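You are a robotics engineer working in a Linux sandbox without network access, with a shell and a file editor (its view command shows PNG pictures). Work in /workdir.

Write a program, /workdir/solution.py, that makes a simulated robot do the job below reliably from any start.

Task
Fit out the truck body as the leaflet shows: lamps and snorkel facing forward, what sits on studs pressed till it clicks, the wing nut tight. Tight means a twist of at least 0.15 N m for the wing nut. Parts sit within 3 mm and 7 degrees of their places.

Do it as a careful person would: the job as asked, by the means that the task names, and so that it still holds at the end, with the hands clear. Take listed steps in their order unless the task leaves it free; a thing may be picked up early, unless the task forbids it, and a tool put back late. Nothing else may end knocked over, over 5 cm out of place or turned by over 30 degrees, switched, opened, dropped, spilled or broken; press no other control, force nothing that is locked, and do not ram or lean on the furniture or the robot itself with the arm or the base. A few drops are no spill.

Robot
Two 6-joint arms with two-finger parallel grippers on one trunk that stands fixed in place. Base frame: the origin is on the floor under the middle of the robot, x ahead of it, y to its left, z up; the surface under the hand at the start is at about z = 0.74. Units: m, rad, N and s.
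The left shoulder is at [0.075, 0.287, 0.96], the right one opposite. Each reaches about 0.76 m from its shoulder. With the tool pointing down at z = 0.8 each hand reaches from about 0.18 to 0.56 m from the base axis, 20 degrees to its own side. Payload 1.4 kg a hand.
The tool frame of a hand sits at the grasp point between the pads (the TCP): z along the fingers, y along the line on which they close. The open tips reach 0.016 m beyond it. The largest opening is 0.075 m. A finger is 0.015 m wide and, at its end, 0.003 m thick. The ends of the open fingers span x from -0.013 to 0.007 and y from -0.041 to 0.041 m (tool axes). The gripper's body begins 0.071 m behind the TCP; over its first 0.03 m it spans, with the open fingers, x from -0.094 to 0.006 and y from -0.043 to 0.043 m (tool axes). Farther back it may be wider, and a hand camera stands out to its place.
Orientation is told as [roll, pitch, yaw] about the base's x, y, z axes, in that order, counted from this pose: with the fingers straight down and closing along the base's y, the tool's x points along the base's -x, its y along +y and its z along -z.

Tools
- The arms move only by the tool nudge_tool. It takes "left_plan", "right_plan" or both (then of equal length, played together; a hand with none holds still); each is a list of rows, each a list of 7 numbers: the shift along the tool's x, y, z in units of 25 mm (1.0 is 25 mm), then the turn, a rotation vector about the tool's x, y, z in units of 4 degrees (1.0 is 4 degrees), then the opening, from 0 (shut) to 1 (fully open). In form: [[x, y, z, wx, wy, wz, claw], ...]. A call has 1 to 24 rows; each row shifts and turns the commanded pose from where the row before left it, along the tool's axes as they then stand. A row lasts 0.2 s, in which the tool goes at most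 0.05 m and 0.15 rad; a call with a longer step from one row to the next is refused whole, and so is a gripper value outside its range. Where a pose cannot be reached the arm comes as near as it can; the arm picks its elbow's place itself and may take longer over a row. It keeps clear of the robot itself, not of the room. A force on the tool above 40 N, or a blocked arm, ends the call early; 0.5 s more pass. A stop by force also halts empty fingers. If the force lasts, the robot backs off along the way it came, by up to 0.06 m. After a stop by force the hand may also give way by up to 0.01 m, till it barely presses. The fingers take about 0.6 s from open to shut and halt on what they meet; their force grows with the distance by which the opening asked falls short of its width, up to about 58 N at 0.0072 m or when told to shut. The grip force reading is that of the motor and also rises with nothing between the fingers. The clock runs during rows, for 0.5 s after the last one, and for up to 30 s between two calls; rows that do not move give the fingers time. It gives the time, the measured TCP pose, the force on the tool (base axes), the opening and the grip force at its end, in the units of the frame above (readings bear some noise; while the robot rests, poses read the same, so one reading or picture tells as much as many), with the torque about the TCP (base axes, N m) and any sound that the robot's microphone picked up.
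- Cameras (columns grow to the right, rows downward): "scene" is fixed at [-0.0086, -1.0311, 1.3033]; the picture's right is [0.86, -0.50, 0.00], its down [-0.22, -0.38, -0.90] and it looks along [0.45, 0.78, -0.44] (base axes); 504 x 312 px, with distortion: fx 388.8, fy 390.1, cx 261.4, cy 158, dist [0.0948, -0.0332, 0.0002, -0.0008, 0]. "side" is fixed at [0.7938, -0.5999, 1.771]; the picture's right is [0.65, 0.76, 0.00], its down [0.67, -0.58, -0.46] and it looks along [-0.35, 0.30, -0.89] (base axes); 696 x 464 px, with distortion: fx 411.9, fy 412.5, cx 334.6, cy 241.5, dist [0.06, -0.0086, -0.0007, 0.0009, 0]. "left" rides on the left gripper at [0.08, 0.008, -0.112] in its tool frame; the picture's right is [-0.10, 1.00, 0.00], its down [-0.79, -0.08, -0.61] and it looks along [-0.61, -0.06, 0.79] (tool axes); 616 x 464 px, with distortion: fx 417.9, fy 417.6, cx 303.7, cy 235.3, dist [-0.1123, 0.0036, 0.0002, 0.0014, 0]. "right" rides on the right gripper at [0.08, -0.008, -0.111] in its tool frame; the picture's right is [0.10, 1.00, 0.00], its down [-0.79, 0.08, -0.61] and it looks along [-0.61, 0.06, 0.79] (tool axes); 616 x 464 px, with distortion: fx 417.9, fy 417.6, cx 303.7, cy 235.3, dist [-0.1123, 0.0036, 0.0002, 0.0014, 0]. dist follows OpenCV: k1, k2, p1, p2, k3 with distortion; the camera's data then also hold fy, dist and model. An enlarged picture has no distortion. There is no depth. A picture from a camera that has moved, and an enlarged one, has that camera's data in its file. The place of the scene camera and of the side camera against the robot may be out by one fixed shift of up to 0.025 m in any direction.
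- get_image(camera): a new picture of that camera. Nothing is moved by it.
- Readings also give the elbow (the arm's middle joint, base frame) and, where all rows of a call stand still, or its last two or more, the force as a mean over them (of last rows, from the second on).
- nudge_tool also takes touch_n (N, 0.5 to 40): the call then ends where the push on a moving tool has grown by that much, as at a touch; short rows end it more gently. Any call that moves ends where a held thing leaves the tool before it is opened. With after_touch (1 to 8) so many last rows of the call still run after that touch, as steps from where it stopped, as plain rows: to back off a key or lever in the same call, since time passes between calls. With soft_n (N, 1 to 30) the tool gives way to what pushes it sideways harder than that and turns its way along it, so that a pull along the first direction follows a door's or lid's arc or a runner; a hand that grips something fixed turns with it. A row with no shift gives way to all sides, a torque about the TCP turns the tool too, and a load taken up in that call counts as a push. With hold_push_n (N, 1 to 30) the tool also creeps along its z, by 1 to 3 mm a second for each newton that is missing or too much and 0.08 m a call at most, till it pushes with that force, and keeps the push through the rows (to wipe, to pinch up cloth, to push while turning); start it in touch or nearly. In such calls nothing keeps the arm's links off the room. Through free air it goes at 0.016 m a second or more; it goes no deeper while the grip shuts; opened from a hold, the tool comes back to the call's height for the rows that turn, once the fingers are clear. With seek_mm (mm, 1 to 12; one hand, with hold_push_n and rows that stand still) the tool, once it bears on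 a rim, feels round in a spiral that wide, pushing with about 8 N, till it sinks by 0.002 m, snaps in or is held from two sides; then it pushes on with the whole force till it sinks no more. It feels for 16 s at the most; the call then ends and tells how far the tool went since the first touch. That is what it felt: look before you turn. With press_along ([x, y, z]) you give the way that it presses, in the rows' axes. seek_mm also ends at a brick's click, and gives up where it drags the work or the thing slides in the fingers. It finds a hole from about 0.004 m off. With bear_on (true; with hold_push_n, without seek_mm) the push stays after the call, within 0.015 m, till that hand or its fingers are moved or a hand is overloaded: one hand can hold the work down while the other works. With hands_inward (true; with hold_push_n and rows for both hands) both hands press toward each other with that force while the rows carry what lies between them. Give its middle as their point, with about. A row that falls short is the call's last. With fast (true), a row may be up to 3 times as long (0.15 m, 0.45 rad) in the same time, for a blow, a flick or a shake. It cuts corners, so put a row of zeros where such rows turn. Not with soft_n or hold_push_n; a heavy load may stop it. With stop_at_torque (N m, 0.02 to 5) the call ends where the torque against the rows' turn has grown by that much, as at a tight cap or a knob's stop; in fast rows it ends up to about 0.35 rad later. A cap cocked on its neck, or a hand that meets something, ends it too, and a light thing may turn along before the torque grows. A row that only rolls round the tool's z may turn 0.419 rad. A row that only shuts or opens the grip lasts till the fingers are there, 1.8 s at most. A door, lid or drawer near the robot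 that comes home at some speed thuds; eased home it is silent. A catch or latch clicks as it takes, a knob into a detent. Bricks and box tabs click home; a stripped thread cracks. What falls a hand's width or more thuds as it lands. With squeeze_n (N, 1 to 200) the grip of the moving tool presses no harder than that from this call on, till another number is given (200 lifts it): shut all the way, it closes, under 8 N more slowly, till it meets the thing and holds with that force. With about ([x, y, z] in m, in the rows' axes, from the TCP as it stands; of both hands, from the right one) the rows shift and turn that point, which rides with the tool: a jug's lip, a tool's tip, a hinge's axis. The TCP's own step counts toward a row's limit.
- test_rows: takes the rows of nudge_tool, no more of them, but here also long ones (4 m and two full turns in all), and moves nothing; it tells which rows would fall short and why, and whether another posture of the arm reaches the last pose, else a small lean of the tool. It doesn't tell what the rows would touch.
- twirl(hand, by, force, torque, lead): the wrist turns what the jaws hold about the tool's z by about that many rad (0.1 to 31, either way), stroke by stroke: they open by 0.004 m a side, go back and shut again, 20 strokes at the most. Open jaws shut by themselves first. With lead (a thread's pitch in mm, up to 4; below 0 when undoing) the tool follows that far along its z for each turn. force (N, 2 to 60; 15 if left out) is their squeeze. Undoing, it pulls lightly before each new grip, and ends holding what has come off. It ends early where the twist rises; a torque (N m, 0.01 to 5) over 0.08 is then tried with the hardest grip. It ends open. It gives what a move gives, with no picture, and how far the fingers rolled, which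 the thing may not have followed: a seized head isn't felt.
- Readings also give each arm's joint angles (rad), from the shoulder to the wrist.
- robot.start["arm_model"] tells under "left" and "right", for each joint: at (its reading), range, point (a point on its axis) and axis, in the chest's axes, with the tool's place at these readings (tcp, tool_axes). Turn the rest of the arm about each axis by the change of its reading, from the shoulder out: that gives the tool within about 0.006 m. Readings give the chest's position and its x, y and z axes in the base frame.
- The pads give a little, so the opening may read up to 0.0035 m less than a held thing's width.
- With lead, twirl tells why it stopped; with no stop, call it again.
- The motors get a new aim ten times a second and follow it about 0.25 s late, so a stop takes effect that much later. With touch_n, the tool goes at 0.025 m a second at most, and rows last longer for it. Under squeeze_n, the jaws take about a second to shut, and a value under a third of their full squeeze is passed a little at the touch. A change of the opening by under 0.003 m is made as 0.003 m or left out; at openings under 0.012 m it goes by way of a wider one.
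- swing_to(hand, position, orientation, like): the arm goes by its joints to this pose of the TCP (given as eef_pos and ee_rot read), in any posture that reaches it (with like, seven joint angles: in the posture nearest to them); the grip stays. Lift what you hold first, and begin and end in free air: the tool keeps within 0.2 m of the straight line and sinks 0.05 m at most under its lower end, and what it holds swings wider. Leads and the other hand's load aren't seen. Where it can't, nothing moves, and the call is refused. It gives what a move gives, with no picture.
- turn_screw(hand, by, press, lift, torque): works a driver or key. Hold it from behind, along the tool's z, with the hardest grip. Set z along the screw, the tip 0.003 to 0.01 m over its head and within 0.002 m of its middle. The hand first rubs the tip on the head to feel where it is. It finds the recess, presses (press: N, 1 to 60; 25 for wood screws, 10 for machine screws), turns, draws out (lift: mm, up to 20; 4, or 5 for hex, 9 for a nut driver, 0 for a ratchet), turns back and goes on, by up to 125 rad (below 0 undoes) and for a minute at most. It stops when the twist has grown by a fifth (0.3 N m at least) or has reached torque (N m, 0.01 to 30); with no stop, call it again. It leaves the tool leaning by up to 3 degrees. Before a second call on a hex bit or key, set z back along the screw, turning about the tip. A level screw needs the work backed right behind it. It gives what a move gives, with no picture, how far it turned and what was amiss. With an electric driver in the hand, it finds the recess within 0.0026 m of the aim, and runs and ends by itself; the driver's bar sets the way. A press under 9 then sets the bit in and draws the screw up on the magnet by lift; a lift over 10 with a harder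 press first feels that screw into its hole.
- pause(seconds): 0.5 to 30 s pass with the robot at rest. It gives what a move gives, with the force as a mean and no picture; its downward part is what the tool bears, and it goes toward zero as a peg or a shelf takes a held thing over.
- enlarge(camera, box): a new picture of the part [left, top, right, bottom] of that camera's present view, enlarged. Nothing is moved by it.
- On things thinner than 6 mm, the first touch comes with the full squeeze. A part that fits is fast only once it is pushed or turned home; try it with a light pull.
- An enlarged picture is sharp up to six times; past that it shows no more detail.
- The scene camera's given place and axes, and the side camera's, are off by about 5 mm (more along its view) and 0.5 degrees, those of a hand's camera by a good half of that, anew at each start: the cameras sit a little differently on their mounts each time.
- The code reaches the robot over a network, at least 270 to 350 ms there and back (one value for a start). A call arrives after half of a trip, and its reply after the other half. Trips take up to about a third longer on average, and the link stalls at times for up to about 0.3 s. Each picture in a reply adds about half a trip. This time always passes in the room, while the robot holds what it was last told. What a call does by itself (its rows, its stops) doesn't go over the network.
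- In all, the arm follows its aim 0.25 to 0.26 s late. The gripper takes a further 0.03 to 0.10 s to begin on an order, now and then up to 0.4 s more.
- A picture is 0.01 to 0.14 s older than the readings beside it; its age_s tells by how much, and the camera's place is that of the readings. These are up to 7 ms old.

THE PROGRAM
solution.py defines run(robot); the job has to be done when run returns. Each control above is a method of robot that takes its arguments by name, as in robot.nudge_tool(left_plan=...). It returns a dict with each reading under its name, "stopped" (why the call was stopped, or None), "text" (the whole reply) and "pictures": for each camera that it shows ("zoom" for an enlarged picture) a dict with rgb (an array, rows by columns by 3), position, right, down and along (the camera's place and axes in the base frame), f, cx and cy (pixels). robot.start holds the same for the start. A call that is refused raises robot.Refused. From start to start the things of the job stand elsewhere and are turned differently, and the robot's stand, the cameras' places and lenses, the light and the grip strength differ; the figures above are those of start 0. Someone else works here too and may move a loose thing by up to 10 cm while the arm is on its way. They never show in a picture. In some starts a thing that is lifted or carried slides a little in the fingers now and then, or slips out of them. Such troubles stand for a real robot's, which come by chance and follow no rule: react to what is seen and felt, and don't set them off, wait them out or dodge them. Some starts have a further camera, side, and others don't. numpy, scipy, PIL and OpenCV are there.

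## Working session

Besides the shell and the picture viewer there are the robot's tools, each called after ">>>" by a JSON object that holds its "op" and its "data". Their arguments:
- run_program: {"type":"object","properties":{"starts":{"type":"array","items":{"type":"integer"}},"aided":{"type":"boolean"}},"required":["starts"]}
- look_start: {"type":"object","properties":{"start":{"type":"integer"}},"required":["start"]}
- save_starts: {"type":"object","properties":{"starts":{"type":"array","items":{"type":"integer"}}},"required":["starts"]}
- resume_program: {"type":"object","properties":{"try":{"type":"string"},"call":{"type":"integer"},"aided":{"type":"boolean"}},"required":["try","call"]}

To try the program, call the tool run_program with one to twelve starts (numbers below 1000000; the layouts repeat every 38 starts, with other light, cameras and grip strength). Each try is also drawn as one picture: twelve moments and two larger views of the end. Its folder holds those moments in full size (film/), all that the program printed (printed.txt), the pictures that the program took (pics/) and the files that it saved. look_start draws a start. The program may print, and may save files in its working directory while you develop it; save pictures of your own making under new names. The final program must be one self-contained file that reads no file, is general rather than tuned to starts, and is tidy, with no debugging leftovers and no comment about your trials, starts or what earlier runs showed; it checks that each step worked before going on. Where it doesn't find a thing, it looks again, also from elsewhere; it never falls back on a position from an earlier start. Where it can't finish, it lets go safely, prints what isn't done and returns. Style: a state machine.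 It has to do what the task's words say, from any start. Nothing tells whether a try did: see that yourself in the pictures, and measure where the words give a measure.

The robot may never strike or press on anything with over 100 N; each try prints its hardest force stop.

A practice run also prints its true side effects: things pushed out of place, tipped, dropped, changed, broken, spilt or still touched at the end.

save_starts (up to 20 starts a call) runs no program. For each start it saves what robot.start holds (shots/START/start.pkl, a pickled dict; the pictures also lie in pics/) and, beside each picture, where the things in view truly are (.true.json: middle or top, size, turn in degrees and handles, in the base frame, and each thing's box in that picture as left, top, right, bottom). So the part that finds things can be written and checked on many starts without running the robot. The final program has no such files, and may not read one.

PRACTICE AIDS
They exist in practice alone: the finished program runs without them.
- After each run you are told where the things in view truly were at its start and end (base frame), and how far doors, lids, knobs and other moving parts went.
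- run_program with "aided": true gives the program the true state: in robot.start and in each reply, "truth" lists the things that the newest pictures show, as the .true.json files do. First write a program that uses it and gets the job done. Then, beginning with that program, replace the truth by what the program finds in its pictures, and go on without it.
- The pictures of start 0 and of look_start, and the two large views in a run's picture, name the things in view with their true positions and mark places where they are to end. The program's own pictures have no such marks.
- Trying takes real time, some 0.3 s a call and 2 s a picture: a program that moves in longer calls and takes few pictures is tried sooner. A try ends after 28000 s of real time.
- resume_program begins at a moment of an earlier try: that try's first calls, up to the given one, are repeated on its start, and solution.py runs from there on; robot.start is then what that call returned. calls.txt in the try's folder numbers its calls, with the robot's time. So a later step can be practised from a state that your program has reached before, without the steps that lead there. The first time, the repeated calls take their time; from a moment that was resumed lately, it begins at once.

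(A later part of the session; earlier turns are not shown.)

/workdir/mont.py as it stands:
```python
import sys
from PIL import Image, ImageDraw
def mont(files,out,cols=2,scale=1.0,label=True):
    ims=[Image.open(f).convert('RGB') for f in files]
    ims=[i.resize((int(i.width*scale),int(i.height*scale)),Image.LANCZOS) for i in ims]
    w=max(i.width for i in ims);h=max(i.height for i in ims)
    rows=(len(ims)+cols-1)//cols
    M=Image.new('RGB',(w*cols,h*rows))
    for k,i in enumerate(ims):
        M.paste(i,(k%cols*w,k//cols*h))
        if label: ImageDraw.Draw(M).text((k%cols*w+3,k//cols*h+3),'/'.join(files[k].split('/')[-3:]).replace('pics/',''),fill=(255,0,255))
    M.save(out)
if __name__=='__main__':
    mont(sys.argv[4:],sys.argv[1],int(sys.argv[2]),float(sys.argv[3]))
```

View /workdir/tmp/a.png

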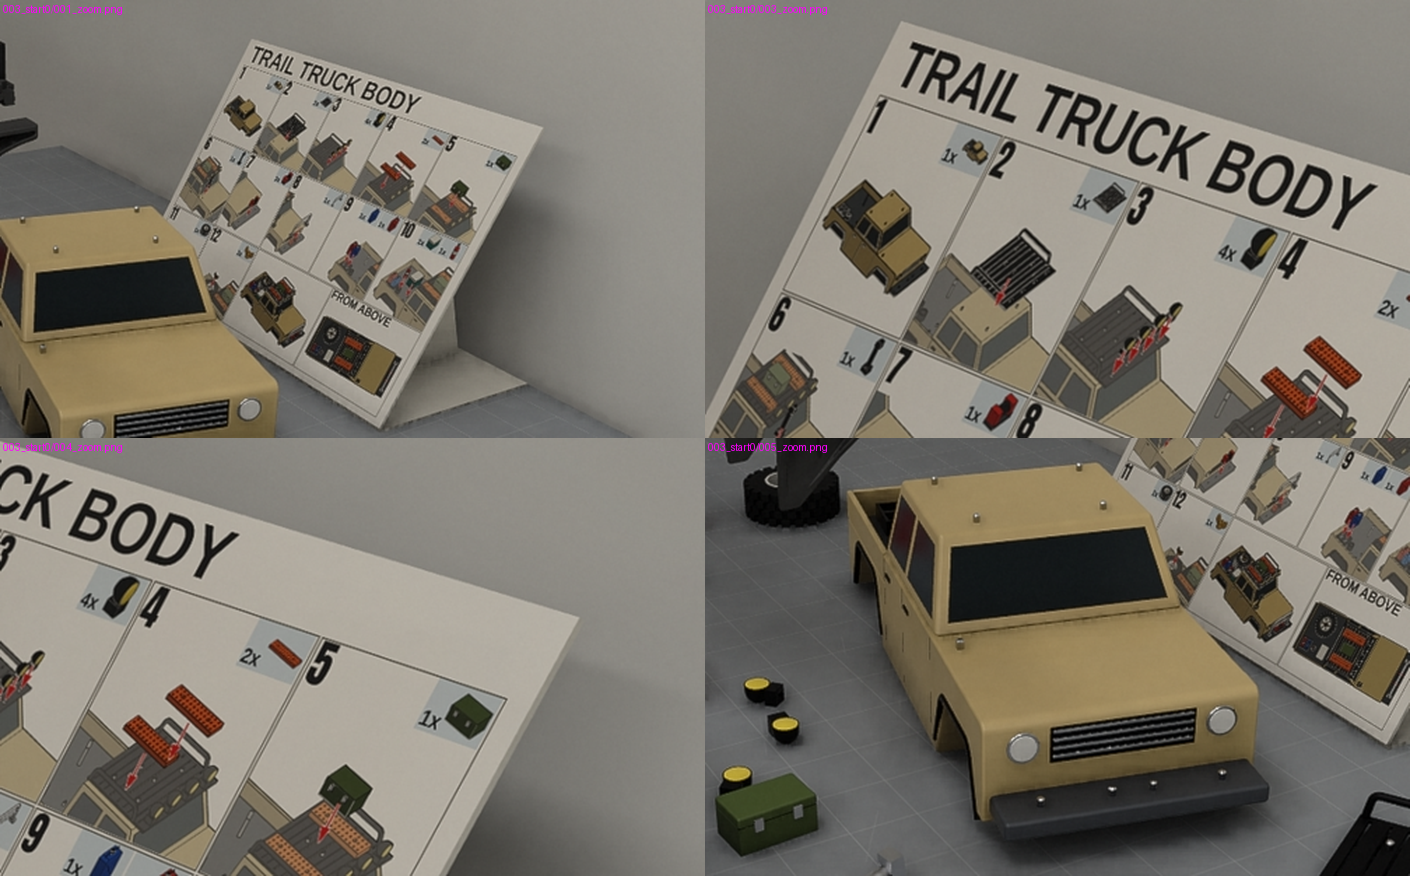

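View /workdir/tmp/b.png

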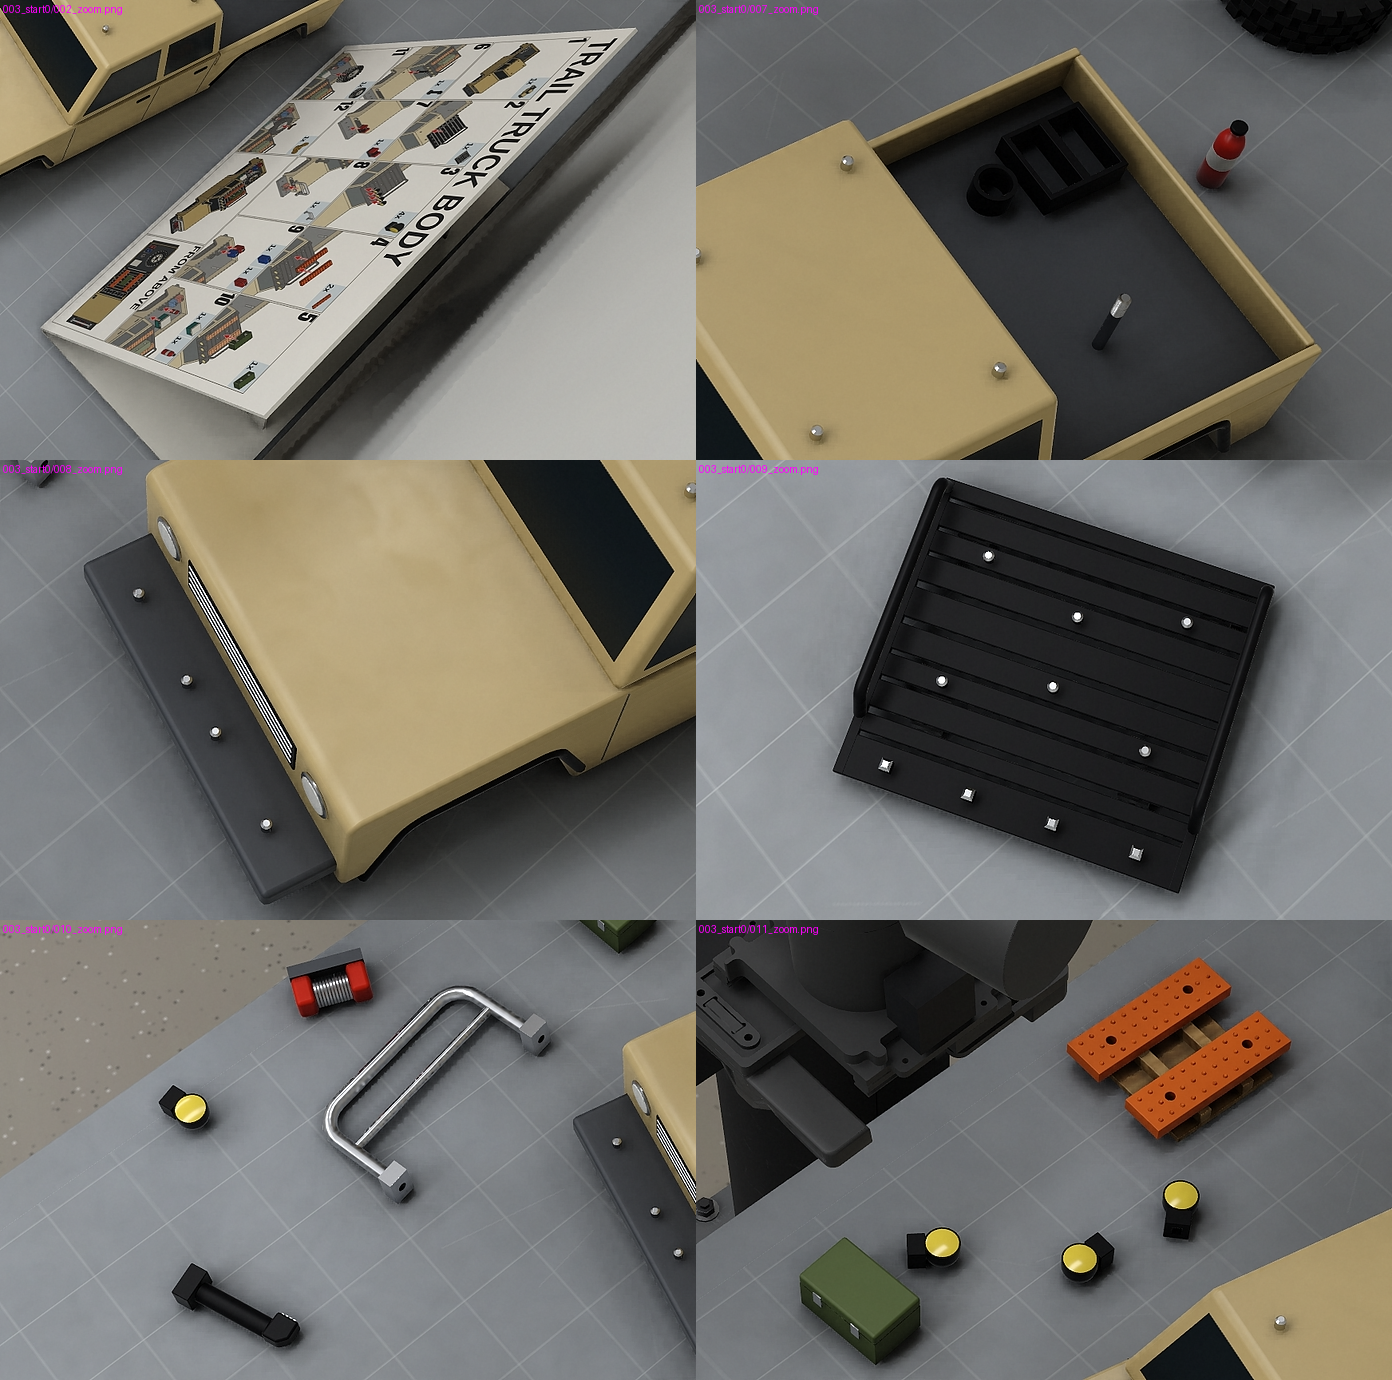

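```bash
cd /workdir; python3 mont.py tmp/a.png 3 1 $(for i in 1 2 3 4 5 6 7 8 9 10 11 12; do echo shots/$i/pics/000_scene.png; done); python3 mont.py tmp/b.png 3 0.75 $(for i in 1 2 3 4 5 6 7 8 9 10 11 12; do echo shots/$i/pics/000_side.png; done); ls shots/*/pics/000_side.png | wc -l; python3 - <<'E'
import json,glob,numpy as np,pickle
for i in range(38):
    s=pickle.load(open(f'shots/{i}/start.pkl','rb'))
    th={}
    allt=[]
    for f in glob.glob(f'shots/{i}/pics/*.true.json'):
        for t in json.load(open(f))['things']:
            k=(t['name'],tuple(t['centre']))
            if k not in th: th[k]=t
    b=[t for t in th.values() if t['name']=='truck body'][0]
    print(i,b['centre'],b['yaw'],b['size'],b['foot_top_z'],len(th),s['chest position'],s['pictures']['scene']['position'],s['pictures'].get('side',{}).get('position'),[s['pictures'][c]['rgb'].shape[:2] for c in s['pictures']], s['pictures']['left']['f'])
E
```

```text
38
0 [0.56, -0.126, 0.818] -104.0 [0.486, 0.19, 0.156] [0.74, 0.896] 16 [-0.0001, -0.0003, 0.9599] [-0.0086 -1.0311  1.3033] [ 0.7938 -0.5999  1.771 ] [(312, 504), (464, 616), (464, 616), (464, 696)] 417.9
1 [0.472, -0.151, 0.818] -90.0 [0.486, 0.19, 0.156] [0.74, 0.896] 16 [-0.0001, 0.0, 0.9599] [ 0.2408 -1.0629  1.348 ] [0.0649 0.4278 1.7331] [(312, 504), (464, 616), (464, 616), (464, 696)] 417.9
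2 [0.411, -0.044, 0.818] -89.0 [0.486, 0.19, 0.156] [0.74, 0.896] 16 [0.0002, -0.0001, 0.9599] [ 0.3953 -1.3357  1.4361] [ 0.1073 -0.8191  1.5843] [(312, 504), (464, 616), (464, 616), (464, 696)] 417.9
3 [0.522, -0.151, 0.818] -90.0 [0.486, 0.19, 0.156] [0.74, 0.896] 16 [-0.0, -0.0, 0.96] [-0.1307 -1.0478  1.1412] [0.7762 0.6101 2.0034] [(312, 504), (464, 616), (464, 616), (464, 696)] 417.9
4 [0.572, -0.151, 0.818] -90.0 [0.486, 0.19, 0.156] [0.74, 0.896] 16 [0.0001, 0.0002, 0.9598] [ 0.0671 -1.3869  1.445 ] [0.7775 0.3723 1.7118] [(312, 504), (464, 616), (464, 616), (464, 696)] 417.9
5 [0.508, -0.019, 0.818] 93.0 [0.486, 0.19, 0.156] [0.74, 0.896] 16 [-0.0, -0.0001, 0.96] [ 0.0523 -0.9489  1.3556] [-0.1835 -0.5067  1.7292] [(312, 504), (464, 616), (464, 616), (464, 696)] 417.9
6 [0.577, 0.069, 0.818] 83.0 [0.486, 0.19, 0.156] [0.74, 0.896] 16 [-0.0001, -0.0001, 0.96] [ 0.0321 -1.1945  1.2947] [-0.1397  0.501   2.0311] [(312, 504), (464, 616), (464, 616), (464, 696)] 417.9
7 [0.564, -0.01, 0.818] -94.0 [0.486, 0.19, 0.156] [0.74, 0.896] 16 [0.0, -0.0, 0.9598] [ 0.4142 -1.709   1.4239] [0.0656 0.794  1.5015] [(312, 504), (464, 616), (464, 616), (464, 696)] 417.9
8 [0.518, 0.011, 0.818] -87.0 [0.486, 0.19, 0.156] [0.74, 0.896] 16 [0.0, -0.0002, 0.96] [ 0.2548 -1.0406  1.178 ] [-0.4833  0.8905  2.1555] [(312, 504), (464, 616), (464, 616), (464, 696)] 417.9
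9 [0.491, -0.043, 0.818] -84.0 [0.486, 0.19, 0.156] [0.74, 0.896] 16 [-0.0, 0.0001, 0.9601] [-0.0085 -0.9349  1.33  ] [ 0.7797 -0.6118  1.7356] [(312, 504), (464, 616), (464, 616), (464, 696)] 417.9
10 [0.572, -0.101, 0.818] -90.0 [0.486, 0.19, 0.156] [0.74, 0.896] 16 [-0.0, -0.0002, 0.9601] [-0.7718 -2.0728  1.4294] [0.8976 0.5317 2.0818] [(312, 504), (464, 616), (464, 616), (464, 696)] 417.9
11 [0.541, -0.135, 0.818] -84.0 [0.486, 0.19, 0.156] [0.74, 0.896] 16 [-0.0, -0.0001, 0.96] [ 0.6751 -1.4451  1.4419] [ 0.0085 -0.038   2.2799] [(312, 504), (464, 616), (464, 616), (464, 696)] 417.9
12 [0.501, -0.172, 0.818] -88.0 [0.486, 0.19, 0.156] [0.74, 0.896] 16 [0.0, -0.0, 0.96] [-0.1639 -1.3271  1.4111] [ 0.6206 -0.954   1.5092] [(312, 504), (464, 616), (464, 616), (464, 696)] 417.9
13 [0.439, -0.143, 0.818] -90.0 [0.486, 0.19, 0.156] [0.74, 0.896] 16 [0.0001, 0.0001, 0.9597] [ 0.0274 -0.0219  1.4612] [0.6715 0.5573 1.5647] [(312, 504), (464, 616), (464, 616), (464, 696)] 417.9
14 [0.467, -0.247, 0.818] -87.0 [0.486, 0.19, 0.156] [0.74, 0.896] 16 [0.0001, 0.0, 0.9599] [ 0.1059 -1.4772  1.4522] [-0.0166 -0.879   1.6431] [(312, 504), (464, 616), (464, 616), (464, 696)] 417.9
15 [0.532, -0.03, 0.818] 98.0 [0.486, 0.19, 0.156] [0.74, 0.896] 16 [-0.0002, 0.0001, 0.9599] [ 0.3374 -1.0177  1.2659] [-0.1878  0.541   2.0744] [(312, 504), (464, 616), (464, 616), (464, 696)] 417.9
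16 [0.565, -0.102, 0.818] -103.0 [0.486, 0.19, 0.156] [0.74, 0.896] 16 [-0.0001, 0.0, 0.9599] [-0.0549 -1.4116  1.2684] [ 0.4623 -1.3505  1.6127] [(312, 504), (464, 616), (464, 616), (464, 696)] 417.9
17 [0.472, -0.201, 0.818] -90.0 [0.486, 0.19, 0.156] [0.74, 0.896] 16 [-0.0, -0.0001, 0.96] [ 0.2612 -1.2231  1.1176] [ 0.007  -1.1646  1.8625] [(312, 504), (464, 616), (464, 616), (464, 696)] 417.9
18 [0.572, -0.151, 0.818] -90.0 [0.486, 0.19, 0.156] [0.74, 0.896] 16 [0.0, 0.0, 0.9599] [ 0.2057 -1.4383  1.3174] [ 0.1817 -0.8313  1.6434] [(312, 504), (464, 616), (464, 616), (464, 696)] 417.9
19 [0.415, -0.045, 0.818] -91.0 [0.486, 0.19, 0.156] [0.74, 0.896] 16 [-0.0001, -0.0001, 0.96] [ 0.3091 -1.0473  1.0859] [-0.4333 -0.8657  2.2853] [(312, 504), (464, 616), (464, 616), (464, 696)] 417.9
20 [0.64, -0.12, 0.818] 72.0 [0.486, 0.19, 0.156] [0.74, 0.896] 16 [0.0001, 0.0002, 0.9602] [ 0.5712 -1.8021  1.5703] [ 0.1656 -0.9739  1.9715] [(312, 504), (464, 616), (464, 616), (464, 696)] 417.9
21 [0.624, -0.024, 0.818] 85.0 [0.486, 0.19, 0.156] [0.74, 0.896] 16 [-0.0001, 0.0001, 0.9601] [ 0.3635 -1.0837  1.1888] [0.255  0.8147 1.4782] [(312, 504), (464, 616), (464, 616), (464, 696)] 417.9
22 [0.531, -0.138, 0.818] -91.0 [0.486, 0.19, 0.156] [0.74, 0.896] 16 [0.0, -0.0, 0.9599] [ 0.3451 -1.0234  1.3035] [-0.0644 -1.5341  1.8219] [(312, 504), (464, 616), (464, 616), (464, 696)] 417.9
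23 [0.522, -0.101, 0.818] -90.0 [0.486, 0.19, 0.156] [0.74, 0.896] 16 [0.0001, -0.0, 0.96] [0.0345 0.1902 2.2443] [ 0.7386 -0.62    1.7298] [(312, 504), (464, 616), (464, 616), (464, 696)] 417.9
24 [0.537, -0.212, 0.818] -91.0 [0.486, 0.19, 0.156] [0.74, 0.896] 16 [0.0002, 0.0, 0.96] [0.0977 0.6666 1.2113] [-0.4054 -1.4286  1.8414] [(312, 504), (464, 616), (464, 616), (464, 696)] 417.9
25 [0.62, -0.127, 0.818] -88.0 [0.486, 0.19, 0.156] [0.74, 0.896] 16 [-0.0001, 0.0, 0.96] [ 0.5296 -1.0737  1.2981] [ 0.229 -0.275  1.939] [(312, 504), (464, 616), (464, 616), (464, 696)] 417.9
26 [0.42, -0.174, 0.818] -91.0 [0.486, 0.19, 0.156] [0.74, 0.896] 16 [-0.0001, 0.0001, 0.96] [0.6123 0.6892 1.2904] [-0.0328 -0.5062  2.1687] [(312, 504), (464, 616), (464, 616), (464, 696)] 417.9
27 [0.542, -0.2, 0.818] 86.0 [0.486, 0.19, 0.156] [0.74, 0.896] 16 [-0.0001, -0.0, 0.96] [-0.0327 -1.4342  1.3579] [ 0.4438 -0.8776  1.7043] [(312, 504), (464, 616), (464, 616), (464, 696)] 417.9
28 [0.552, -0.139, 0.818] -82.0 [0.486, 0.19, 0.156] [0.74, 0.896] 16 [0.0001, -0.0001, 0.9599] [ 0.206  -1.0964  1.1003] [0.663  0.5388 1.6926] [(312, 504), (464, 616), (464, 616), (464, 696)] 417.9
29 [0.504, -0.23, 0.818] -86.0 [0.486, 0.19, 0.156] [0.74, 0.896] 16 [0.0, -0.0, 0.9598] [ 0.6024 -1.5293  1.3481] [ 0.0334 -0.9944  1.5661] [(312, 504), (464, 616), (464, 616), (464, 696)] 417.9
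30 [0.528, -0.2, 0.818] -96.0 [0.486, 0.19, 0.156] [0.74, 0.896] 16 [-0.0, 0.0001, 0.96] [0.4017 0.6732 1.3049] [-0.1395 -1.5678  1.8774] [(312, 504), (464, 616), (464, 616), (464, 696)] 417.9
31 [0.522, -0.037, 0.818] -93.0 [0.486, 0.19, 0.156] [0.74, 0.896] 16 [-0.0001, 0.0, 0.9597] [ 0.0407 -0.9957  1.2697] [-0.5355  0.7437  2.2017] [(312, 504), (464, 616), (464, 616), (464, 696)] 417.9
32 [0.47, -0.15, 0.818] -88.0 [0.486, 0.19, 0.156] [0.74, 0.896] 16 [-0.0002, -0.0001, 0.96] [ 0.1509 -1.1741  1.124 ] [0.1992 0.6888 1.55  ] [(312, 504), (464, 616), (464, 616), (464, 696)] 417.9
33 [0.602, -0.107, 0.818] 94.0 [0.486, 0.19, 0.156] [0.74, 0.896] 16 [-0.0001, 0.0, 0.9602] [-0.1556  0.7948  1.2103] [0.6269 0.8329 2.0171] [(312, 504), (464, 616), (464, 616), (464, 696)] 417.9
34 [0.67, 0.041, 0.818] 87.0 [0.486, 0.19, 0.156] [0.74, 0.896] 16 [0.0001, 0.0, 0.96] [-0.1305 -1.158   1.332 ] [ 0.079  -0.9081  1.8745] [(312, 504), (464, 616), (464, 616), (464, 696)] 417.9
35 [0.472, -0.051, 0.818] -90.0 [0.486, 0.19, 0.156] [0.74, 0.896] 16 [0.0001, 0.0001, 0.96] [-0.0584 -0.9155  1.3291] [0.6688 0.4485 1.7397] [(312, 504), (464, 616), (464, 616), (464, 696)] 417.9
36 [0.424, -0.082, 0.818] -91.0 [0.486, 0.19, 0.156] [0.74, 0.896] 16 [-0.0001, -0.0001, 0.9601] [ 0.089  -0.8886  1.5489] [ 0.7212 -0.8282  1.5479] [(312, 504), (464, 616), (464, 616), (464, 696)] 417.9
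37 [0.526, -0.114, 0.818] -91.0 [0.486, 0.19, 0.156] [0.74, 0.896] 16 [-0.0, -0.0001, 0.9601] [ 0.0602 -0.9847  1.3024] [ 0.6174 -0.9252  1.5376] [(312, 504), (464, 616), (464, 616), (464, 696)] 417.9
```

View /workdir/tmp/a.png

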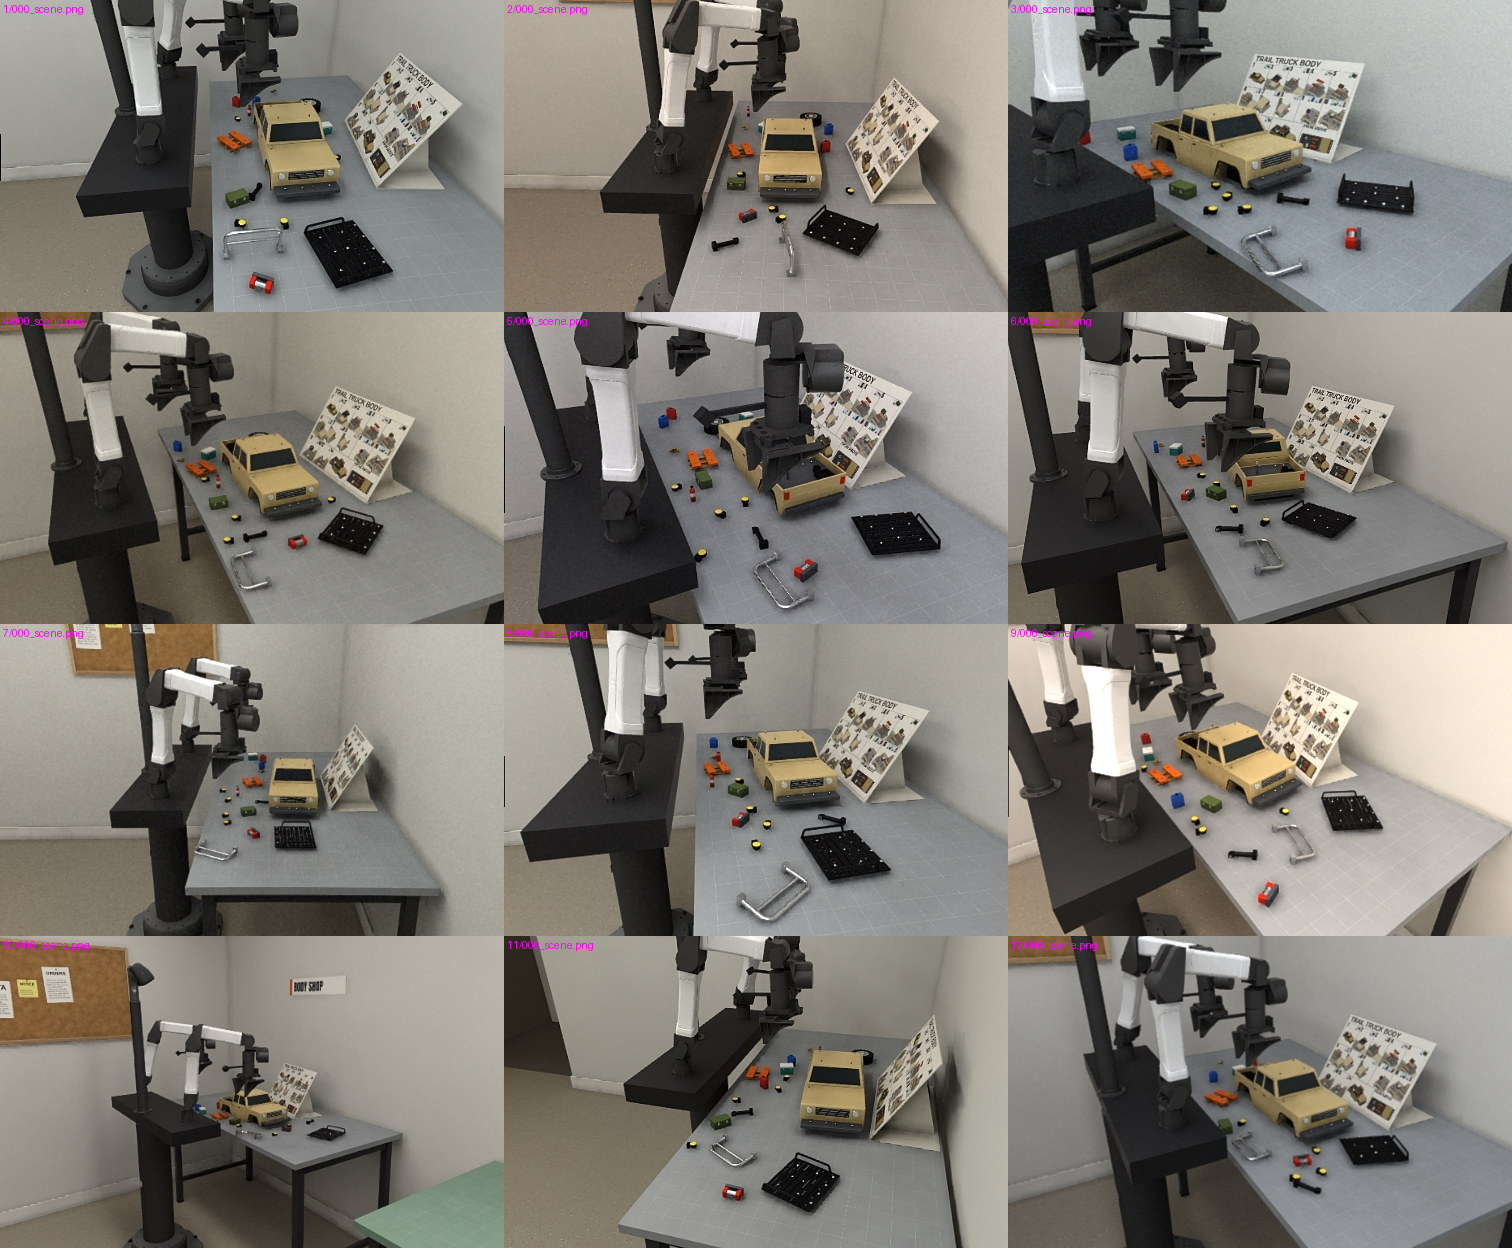

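View /workdir/tmp/b.png

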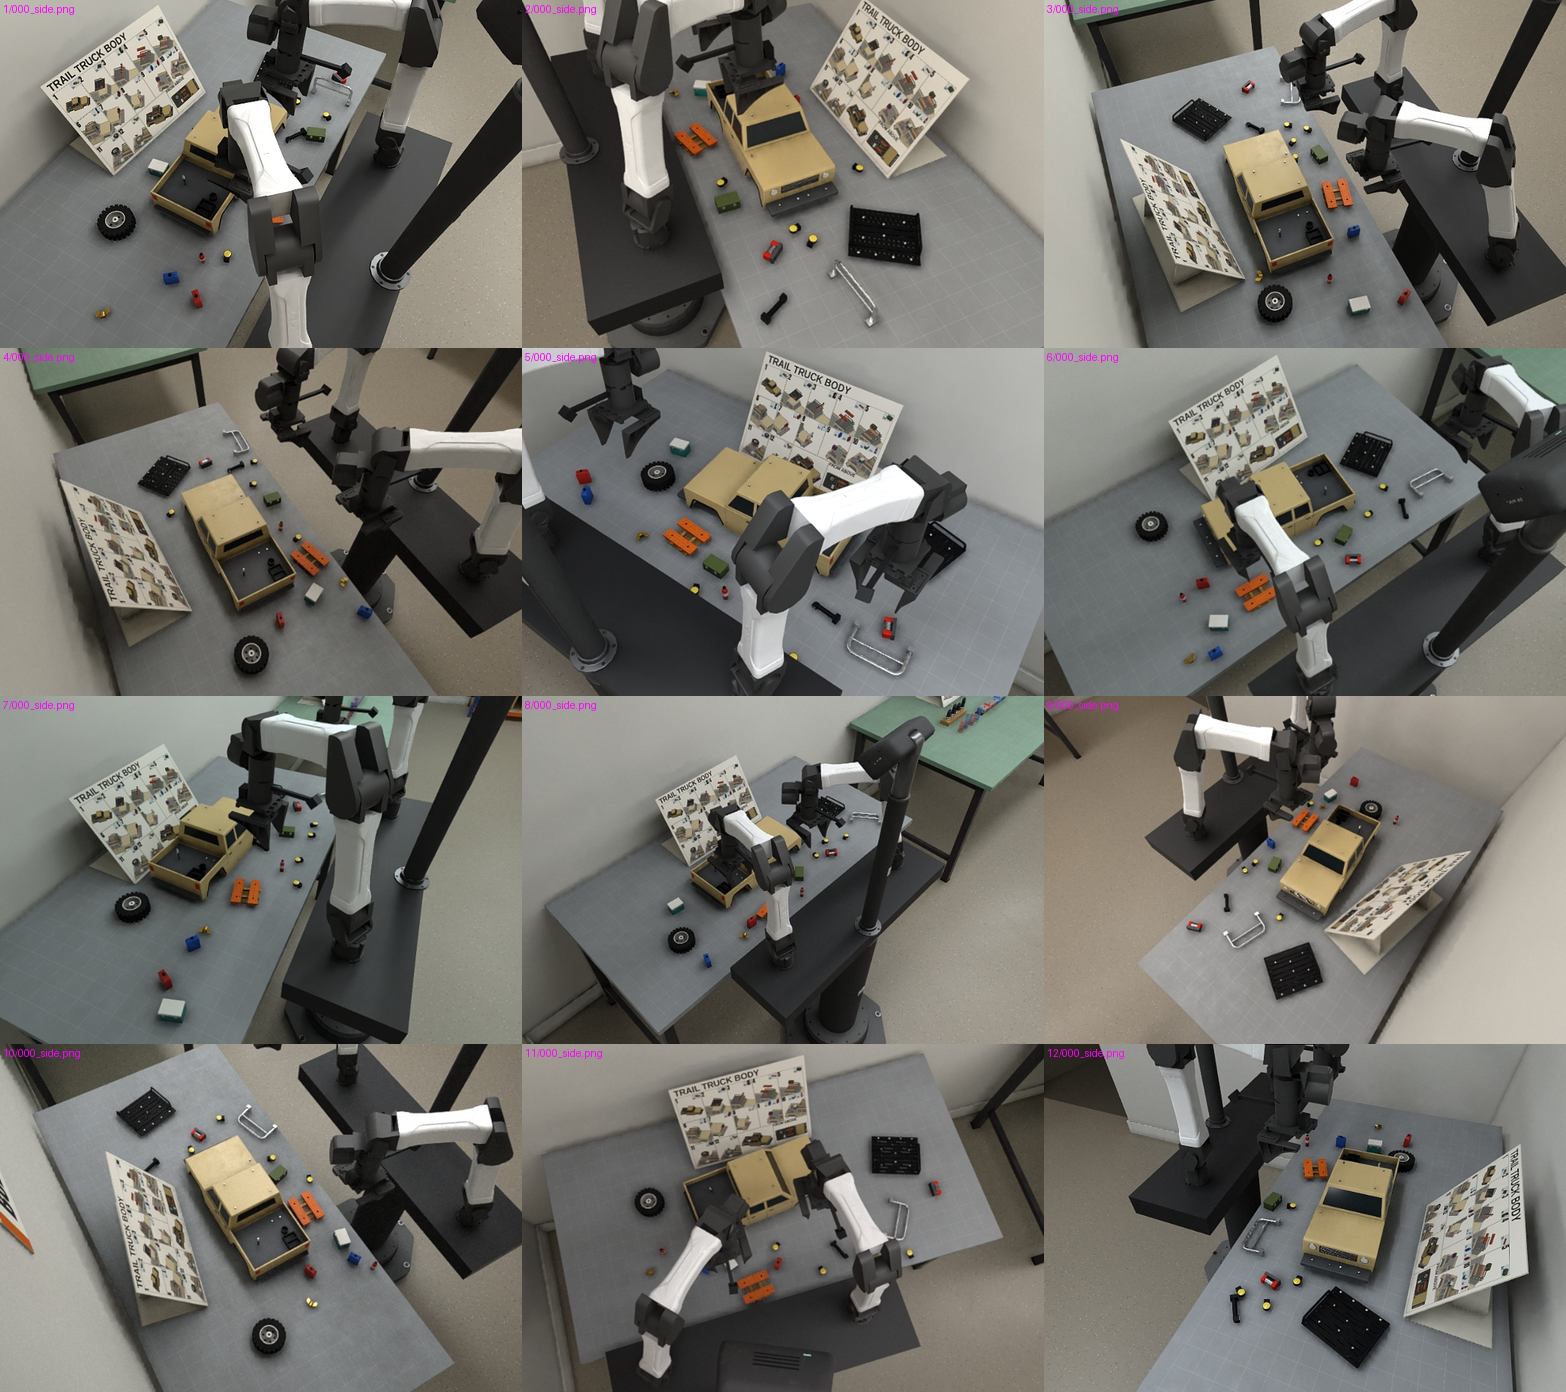

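```bash
cd /workdir; cat > solution.py <<'E'
import numpy as np
def run(robot):
    x0,y0,x1,y1=290,5,510,190
    for j in range(3):
        for i in range(3):
            cx=300+i*75+35; cy=45+j*55
            robot.enlarge(camera='side',box=[cx-55,cy-37,cx+55,cy+37])
    robot.enlarge(camera='side',box=[310,0,530,200])
E
```

```text
(no output)
```

>>> {"op": "run_program", "data": {"starts": [5]}}

```text
start 5: the program ran to its end; ended at 5 s after 10 calls; force stops 0; side effects: none; picture: runs/004_start5/film.png
truly, at the start (base frame, m): truck body middle [0.508, -0.019, 0.818], turned 93.0 degrees; fuel can middle [0.313, 0.492, 0.763], turned 51.0 degrees; water can middle [0.269, 0.428, 0.763], turned 125.0 degrees; model extinguisher middle [0.242, -0.082, 0.763], turned -92.0 degrees; spare tyre middle [0.44, 0.325, 0.757], turned -72.0 degrees; roof rack middle [0.64, -0.41, 0.756], turned 74.0 degrees; spot lamp middle [0.287, -0.176, 0.747], turned -45.0 degrees; spot lamp middle [0.201, -0.303, 0.747], turned -142.0 degrees; spot lamp middle [0.213, -0.012, 0.747], turned 32.0 degrees; spot lamp middle [0.365, -0.152, 0.747], turned -100.0 degrees; recovery board middle [0.298, 0.112, 0.756], turned -94.0 degrees; recovery board middle [0.348, 0.108, 0.756], turned -94.0 degrees; cargo case middle [0.292, -0.012, 0.754], turned -90.0 degrees; snorkel middle [0.344, -0.299, 0.748], turned 174.0 degrees; winch middle [0.389, -0.438, 0.751], turned 110.0 degrees; bull bar middle [0.327, -0.44, 0.748], turned -175.0 degrees
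truly, at the end (base frame, m): truck body middle [0.508, -0.019, 0.818], turned 93.0 degrees; fuel can middle [0.313, 0.492, 0.763], turned 51.0 degrees; water can middle [0.269, 0.428, 0.763], turned 125.0 degrees; model extinguisher middle [0.242, -0.082, 0.763], turned -92.0 degrees; spare tyre middle [0.44, 0.325, 0.757], turned -72.0 degrees; roof rack middle [0.64, -0.41, 0.756], turned 74.0 degrees; spot lamp middle [0.287, -0.176, 0.747], turned -45.0 degrees; spot lamp middle [0.201, -0.303, 0.747], turned -142.0 degrees; spot lamp middle [0.213, -0.012, 0.747], turned 32.0 degrees; spot lamp middle [0.365, -0.152, 0.747], turned -100.0 degrees; recovery board middle [0.298, 0.112, 0.756], turned -94.0 degrees; recovery board middle [0.348, 0.108, 0.756], turned -94.0 degrees; cargo case middle [0.292, -0.012, 0.754], turned -90.0 degrees; snorkel middle [0.344, -0.299, 0.748], turned 174.0 degrees; winch middle [0.389, -0.438, 0.751], turned 110.0 degrees; bull bar middle [0.327, -0.44, 0.748], turned -175.0 degrees
```

```bash
cd /workdir; P=runs/004_start5/pics; ls $P | grep zoom.png; python3 mont.py tmp/a.png 3 0.95 $(ls $P/*zoom.png | head -9)
```

```text
001_zoom.png
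002_zoom.png
003_zoom.png
004_zoom.png
005_zoom.png
006_zoom.png
007_zoom.png
008_zoom.png
009_zoom.png
010_zoom.png
```

View /workdir/tmp/a.png

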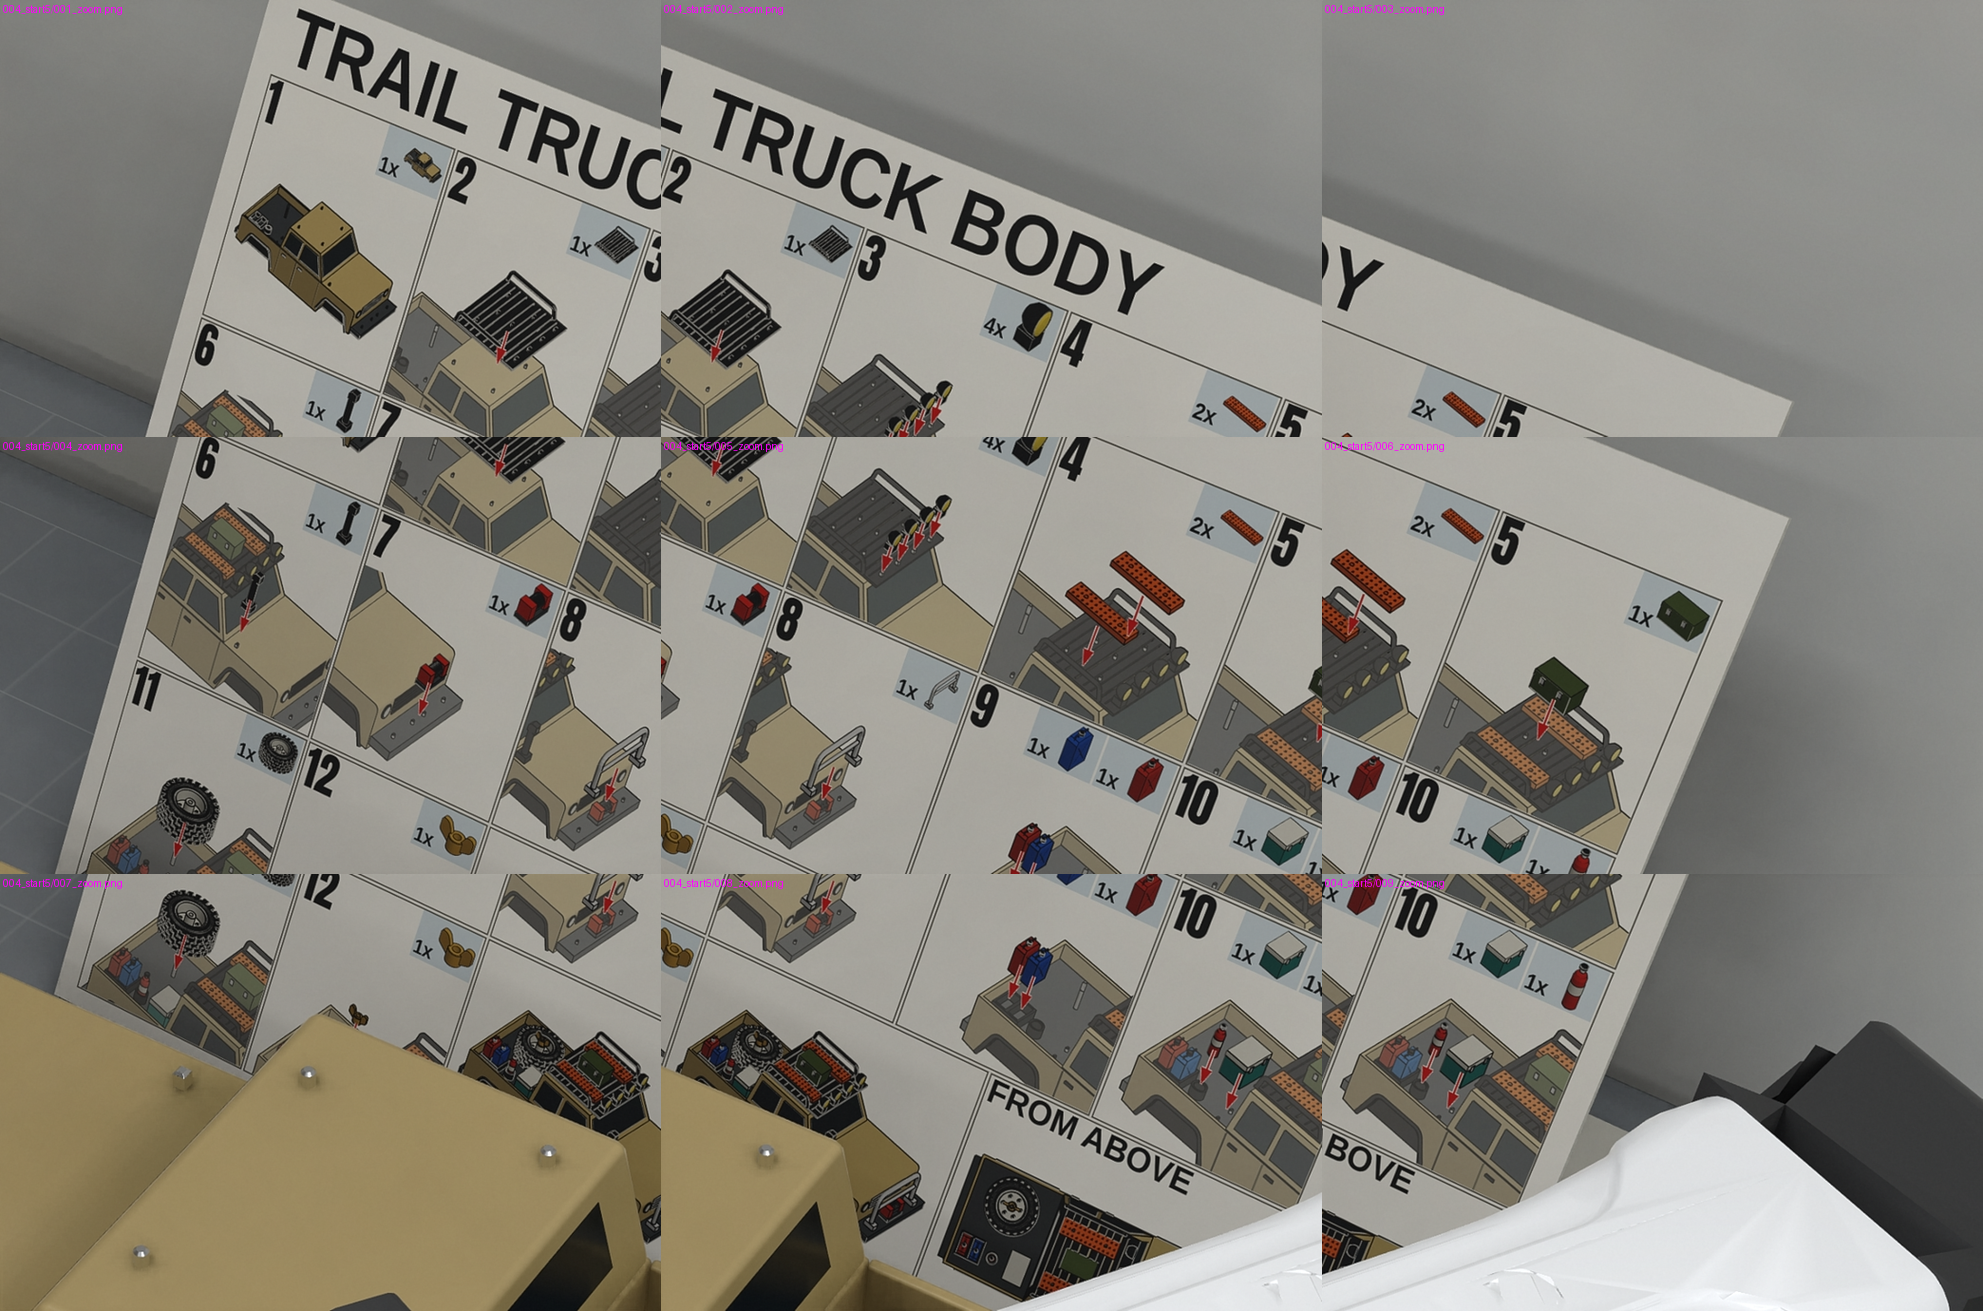

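```bash
cd /workdir; cat > layouts.py <<'E'
import json,glob,numpy as np,pickle,cv2
def truth(i):
    th={}
    for f in sorted(glob.glob(f'/workdir/shots/{i}/pics/*.true.json')):
        for t in json.load(open(f))['things']:
            k=(t['name'],tuple(t['centre']))
            if k not in th: th[k]=t
    return list(th.values())
if __name__=='__main__':
    S=200;W,H=270,180
    M=np.full((H*7,W*6,3),255,np.uint8)
    col={'truck body':(100,180,210),'fuel can':(0,0,200),'water can':(200,0,0),'model extinguisher':(200,0,200),'spare tyre':(0,0,0),'roof rack':(60,60,60),'spot lamp':(0,190,190),'recovery board':(0,120,255),'cargo case':(0,130,0),'snorkel':(0,0,0),'winch':(0,0,255),'bull bar':(150,150,150)}
    for i in range(38):
        ox,oy=i%6*W,i//6*H
        P=lambda p:(int(ox+W/2-p[1]*S),int(oy+H-5-p[0]*S))
        cv2.rectangle(M,(ox,oy),(ox+W,oy+H),(0,0,0),1)
        cv2.putText(M,str(i),(ox+3,oy+15),0,0.5,(0,0,0),1)
        for y in(.3,-.3): cv2.circle(M,P((.06,y)),4,(0,0,0),-1)
        for t in truth(i):
            c=np.array(t['centre'][:2]);a=np.radians(t['yaw']);s=t['size']
            sx,sy=(s[0],s[1]) if t['tilt']<45 else (s[2],s[1])
            u=np.array([np.cos(a),np.sin(a)]);v=np.array([-u[1],u[0]])
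            pts=np.array([P(c+u*sx/2*p+v*sy/2*q) for p,q in((1,1),(1,-1),(-1,-1),(-1,1))])
            cv2.polylines(M,[pts],True,col[t['name']],1,cv2.LINE_AA)
            if t['name'] in('truck body','roof rack'): cv2.line(M,P(c),P(c+u*sx/2),col[t['name']],1)
    cv2.imwrite('tmp/a.png',M)
    import collections
    d=collections.defaultdict(list)
    for i in range(38):
        for t in truth(i): d[t['name']].append(t['centre']+[t['yaw'],t['tilt']]+t['size'])
    for k,v in d.items():
        v=np.array(v);print(k,len(v),v.min(0),v.max(0),sorted(set(v[:,4])))
E
python3 layouts.py
cat > solution.py <<'E'
import numpy as np,time,os,sys
def run(robot):
    print([a for a in dir(robot) if not a.startswith('_')])
    def T(name,**k):
        t=time.time(); r=getattr(robot,name)(**k); print('##',name,round(time.time()-t,2),list(r.keys()),list(r.get('pictures',{}).keys())); print(r['text']); return r
    T('nudge_tool',right_plan=[[0,0,-0.5,0,0,0,1]]*2)
    T('nudge_tool',right_plan=[[0,0,0,0,0,0,1]]*24)
    T('get_image',camera='right')
    T('test_rows',right_plan=[[-20,0,0,0,0,0,1]])
    T('swing_to',hand='right',position=[0.35,-0.4,0.95],orientation=[0,0,0])
    T('pause',seconds=10)
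    T('enlarge',camera='right',box=[200,100,400,250])
    t=time.process_time();a=np.random.rand(1000,1000);a@a;print('matmul',time.process_time()-t)
    t=time.process_time();s=0
    for i in range(3000000): s+=i
    print('loop',time.process_time()-t, sys.version)
E
python3 -c "
import time,numpy as np
t=time.process_time();a=np.random.rand(1000,1000);a@a;print('matmul',time.process_time()-t)
def f():
  t=time.process_time();s=0
  for i in range(3000000): s+=i
  print('loop',time.process_time()-t)
f()"; which gcc g++ cc; python3 -c "import matplotlib" ; python3 -c "import numba"
```

```text
truck body 38 [   0.411   -0.247    0.818 -104.       0.       0.486    0.19     0.156] [6.70e-01 6.90e-02 8.18e-01 9.80e+01 0.00e+00 4.86e-01 1.90e-01 1.56e-01] [np.float64(0.0)]
fuel can 38 [ 2.19e-01 -1.17e-01  7.63e-01 -1.70e+02  0.00e+00  1.60e-02  3.40e-02
  4.60e-02] [6.59e-01 4.92e-01 7.63e-01 1.76e+02 0.00e+00 1.60e-02 3.40e-02 4.60e-02] [np.float64(0.0)]
water can 38 [ 1.81e-01 -1.61e-01  7.63e-01 -1.68e+02  0.00e+00  1.60e-02  3.40e-02
  4.60e-02] [6.67e-01 4.53e-01 7.63e-01 1.80e+02 0.00e+00 1.60e-02 3.40e-02 4.60e-02] [np.float64(0.0)]
model extinguisher 38 [ 2.15e-01 -3.29e-01  7.63e-01 -1.55e+02  0.00e+00  1.40e-02  1.40e-02
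  4.70e-02] [6.66e-01 4.46e-01 7.63e-01 1.66e+02 0.00e+00 1.40e-02 1.40e-02 4.70e-02] [np.float64(0.0)]
spare tyre 38 [ 2.67e-01  1.50e-01  7.57e-01 -1.79e+02  0.00e+00  9.40e-02  9.40e-02
  3.40e-02] [7.72e-01 4.42e-01 7.57e-01 1.75e+02 0.00e+00 9.40e-02 9.40e-02 3.40e-02] [np.float64(0.0)]
roof rack 38 [ 4.70e-01 -6.46e-01  7.56e-01 -1.75e+02  0.00e+00  1.37e-01  1.60e-01
  3.20e-02] [ 7.67e-01 -3.24e-01  7.56e-01  1.79e+02  0.00e+00  1.37e-01  1.60e-01
  3.20e-02] [np.float64(0.0)]
spot lamp 152 [ 1.93e-01 -6.96e-01  7.47e-01 -1.79e+02  9.00e+01  1.40e-02  2.00e-02
  2.90e-02] [7.20e-01 2.80e-01 7.47e-01 1.80e+02 9.00e+01 1.40e-02 2.00e-02 2.90e-02] [np.float64(90.0)]
recovery board 76 [ 2.07e-01 -1.09e-01  7.56e-01 -1.23e+02  0.00e+00  1.00e-01  2.80e-02
  8.00e-03] [ 4.54e-01  2.67e-01  7.56e-01 -5.80e+01  0.00e+00  1.00e-01  2.80e-02
  8.00e-03] [np.float64(0.0)]
cargo case 38 [ 2.24e-01 -4.69e-01  7.54e-01 -1.79e+02  0.00e+00  5.70e-02  3.50e-02
  2.80e-02] [4.26e-01 2.05e-01 7.54e-01 1.75e+02 0.00e+00 5.70e-02 3.50e-02 2.80e-02] [np.float64(0.0)]
snorkel 38 [ 2.40e-01 -7.27e-01  7.47e-01 -1.77e+02  9.30e+01  2.00e-02  1.80e-02
  7.10e-02] [ 7.66e-01 -9.50e-02  7.48e-01  1.74e+02  9.40e+01  2.00e-02  1.80e-02
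  7.10e-02] [np.float64(93.0), np.float64(94.0)]
winch 38 [ 2.08e-01 -7.27e-01  7.51e-01 -1.71e+02  9.30e+01  2.20e-02  4.60e-02
  2.70e-02] [ 6.17e-01 -3.00e-02  7.51e-01  1.63e+02  9.30e+01  2.20e-02  4.60e-02
  2.70e-02] [np.float64(93.0)]
bull bar 38 [ 2.03e-01 -6.68e-01  7.48e-01 -1.79e+02  0.00e+00  2.20e-02  1.38e-01
  7.60e-02] [ 5.75e-01 -3.38e-01  7.78e-01  1.78e+02  9.60e+01  2.20e-02  1.38e-01
  7.60e-02] [np.float64(0.0), np.float64(96.0)]
matmul 0.10779122000000002
loop 0.262977961
which: no gcc in (/usr/local/sbin:/usr/local/bin:/usr/sbin:/usr/bin:/sbin:/bin)
which: no g++ in (/usr/local/sbin:/usr/local/bin:/usr/sbin:/usr/bin:/sbin:/bin)
which: no cc in (/usr/local/sbin:/usr/local/bin:/usr/sbin:/usr/bin:/sbin:/bin)
Traceback (most recent call last):
  File "<string>", line 1, in <module>
    import matplotlib
ModuleNotFoundError: No module named 'matplotlib'
Traceback (most recent call last):
  File "<string>", line 1, in <module>
    import numba
ModuleNotFoundError: No module named 'numba'
```

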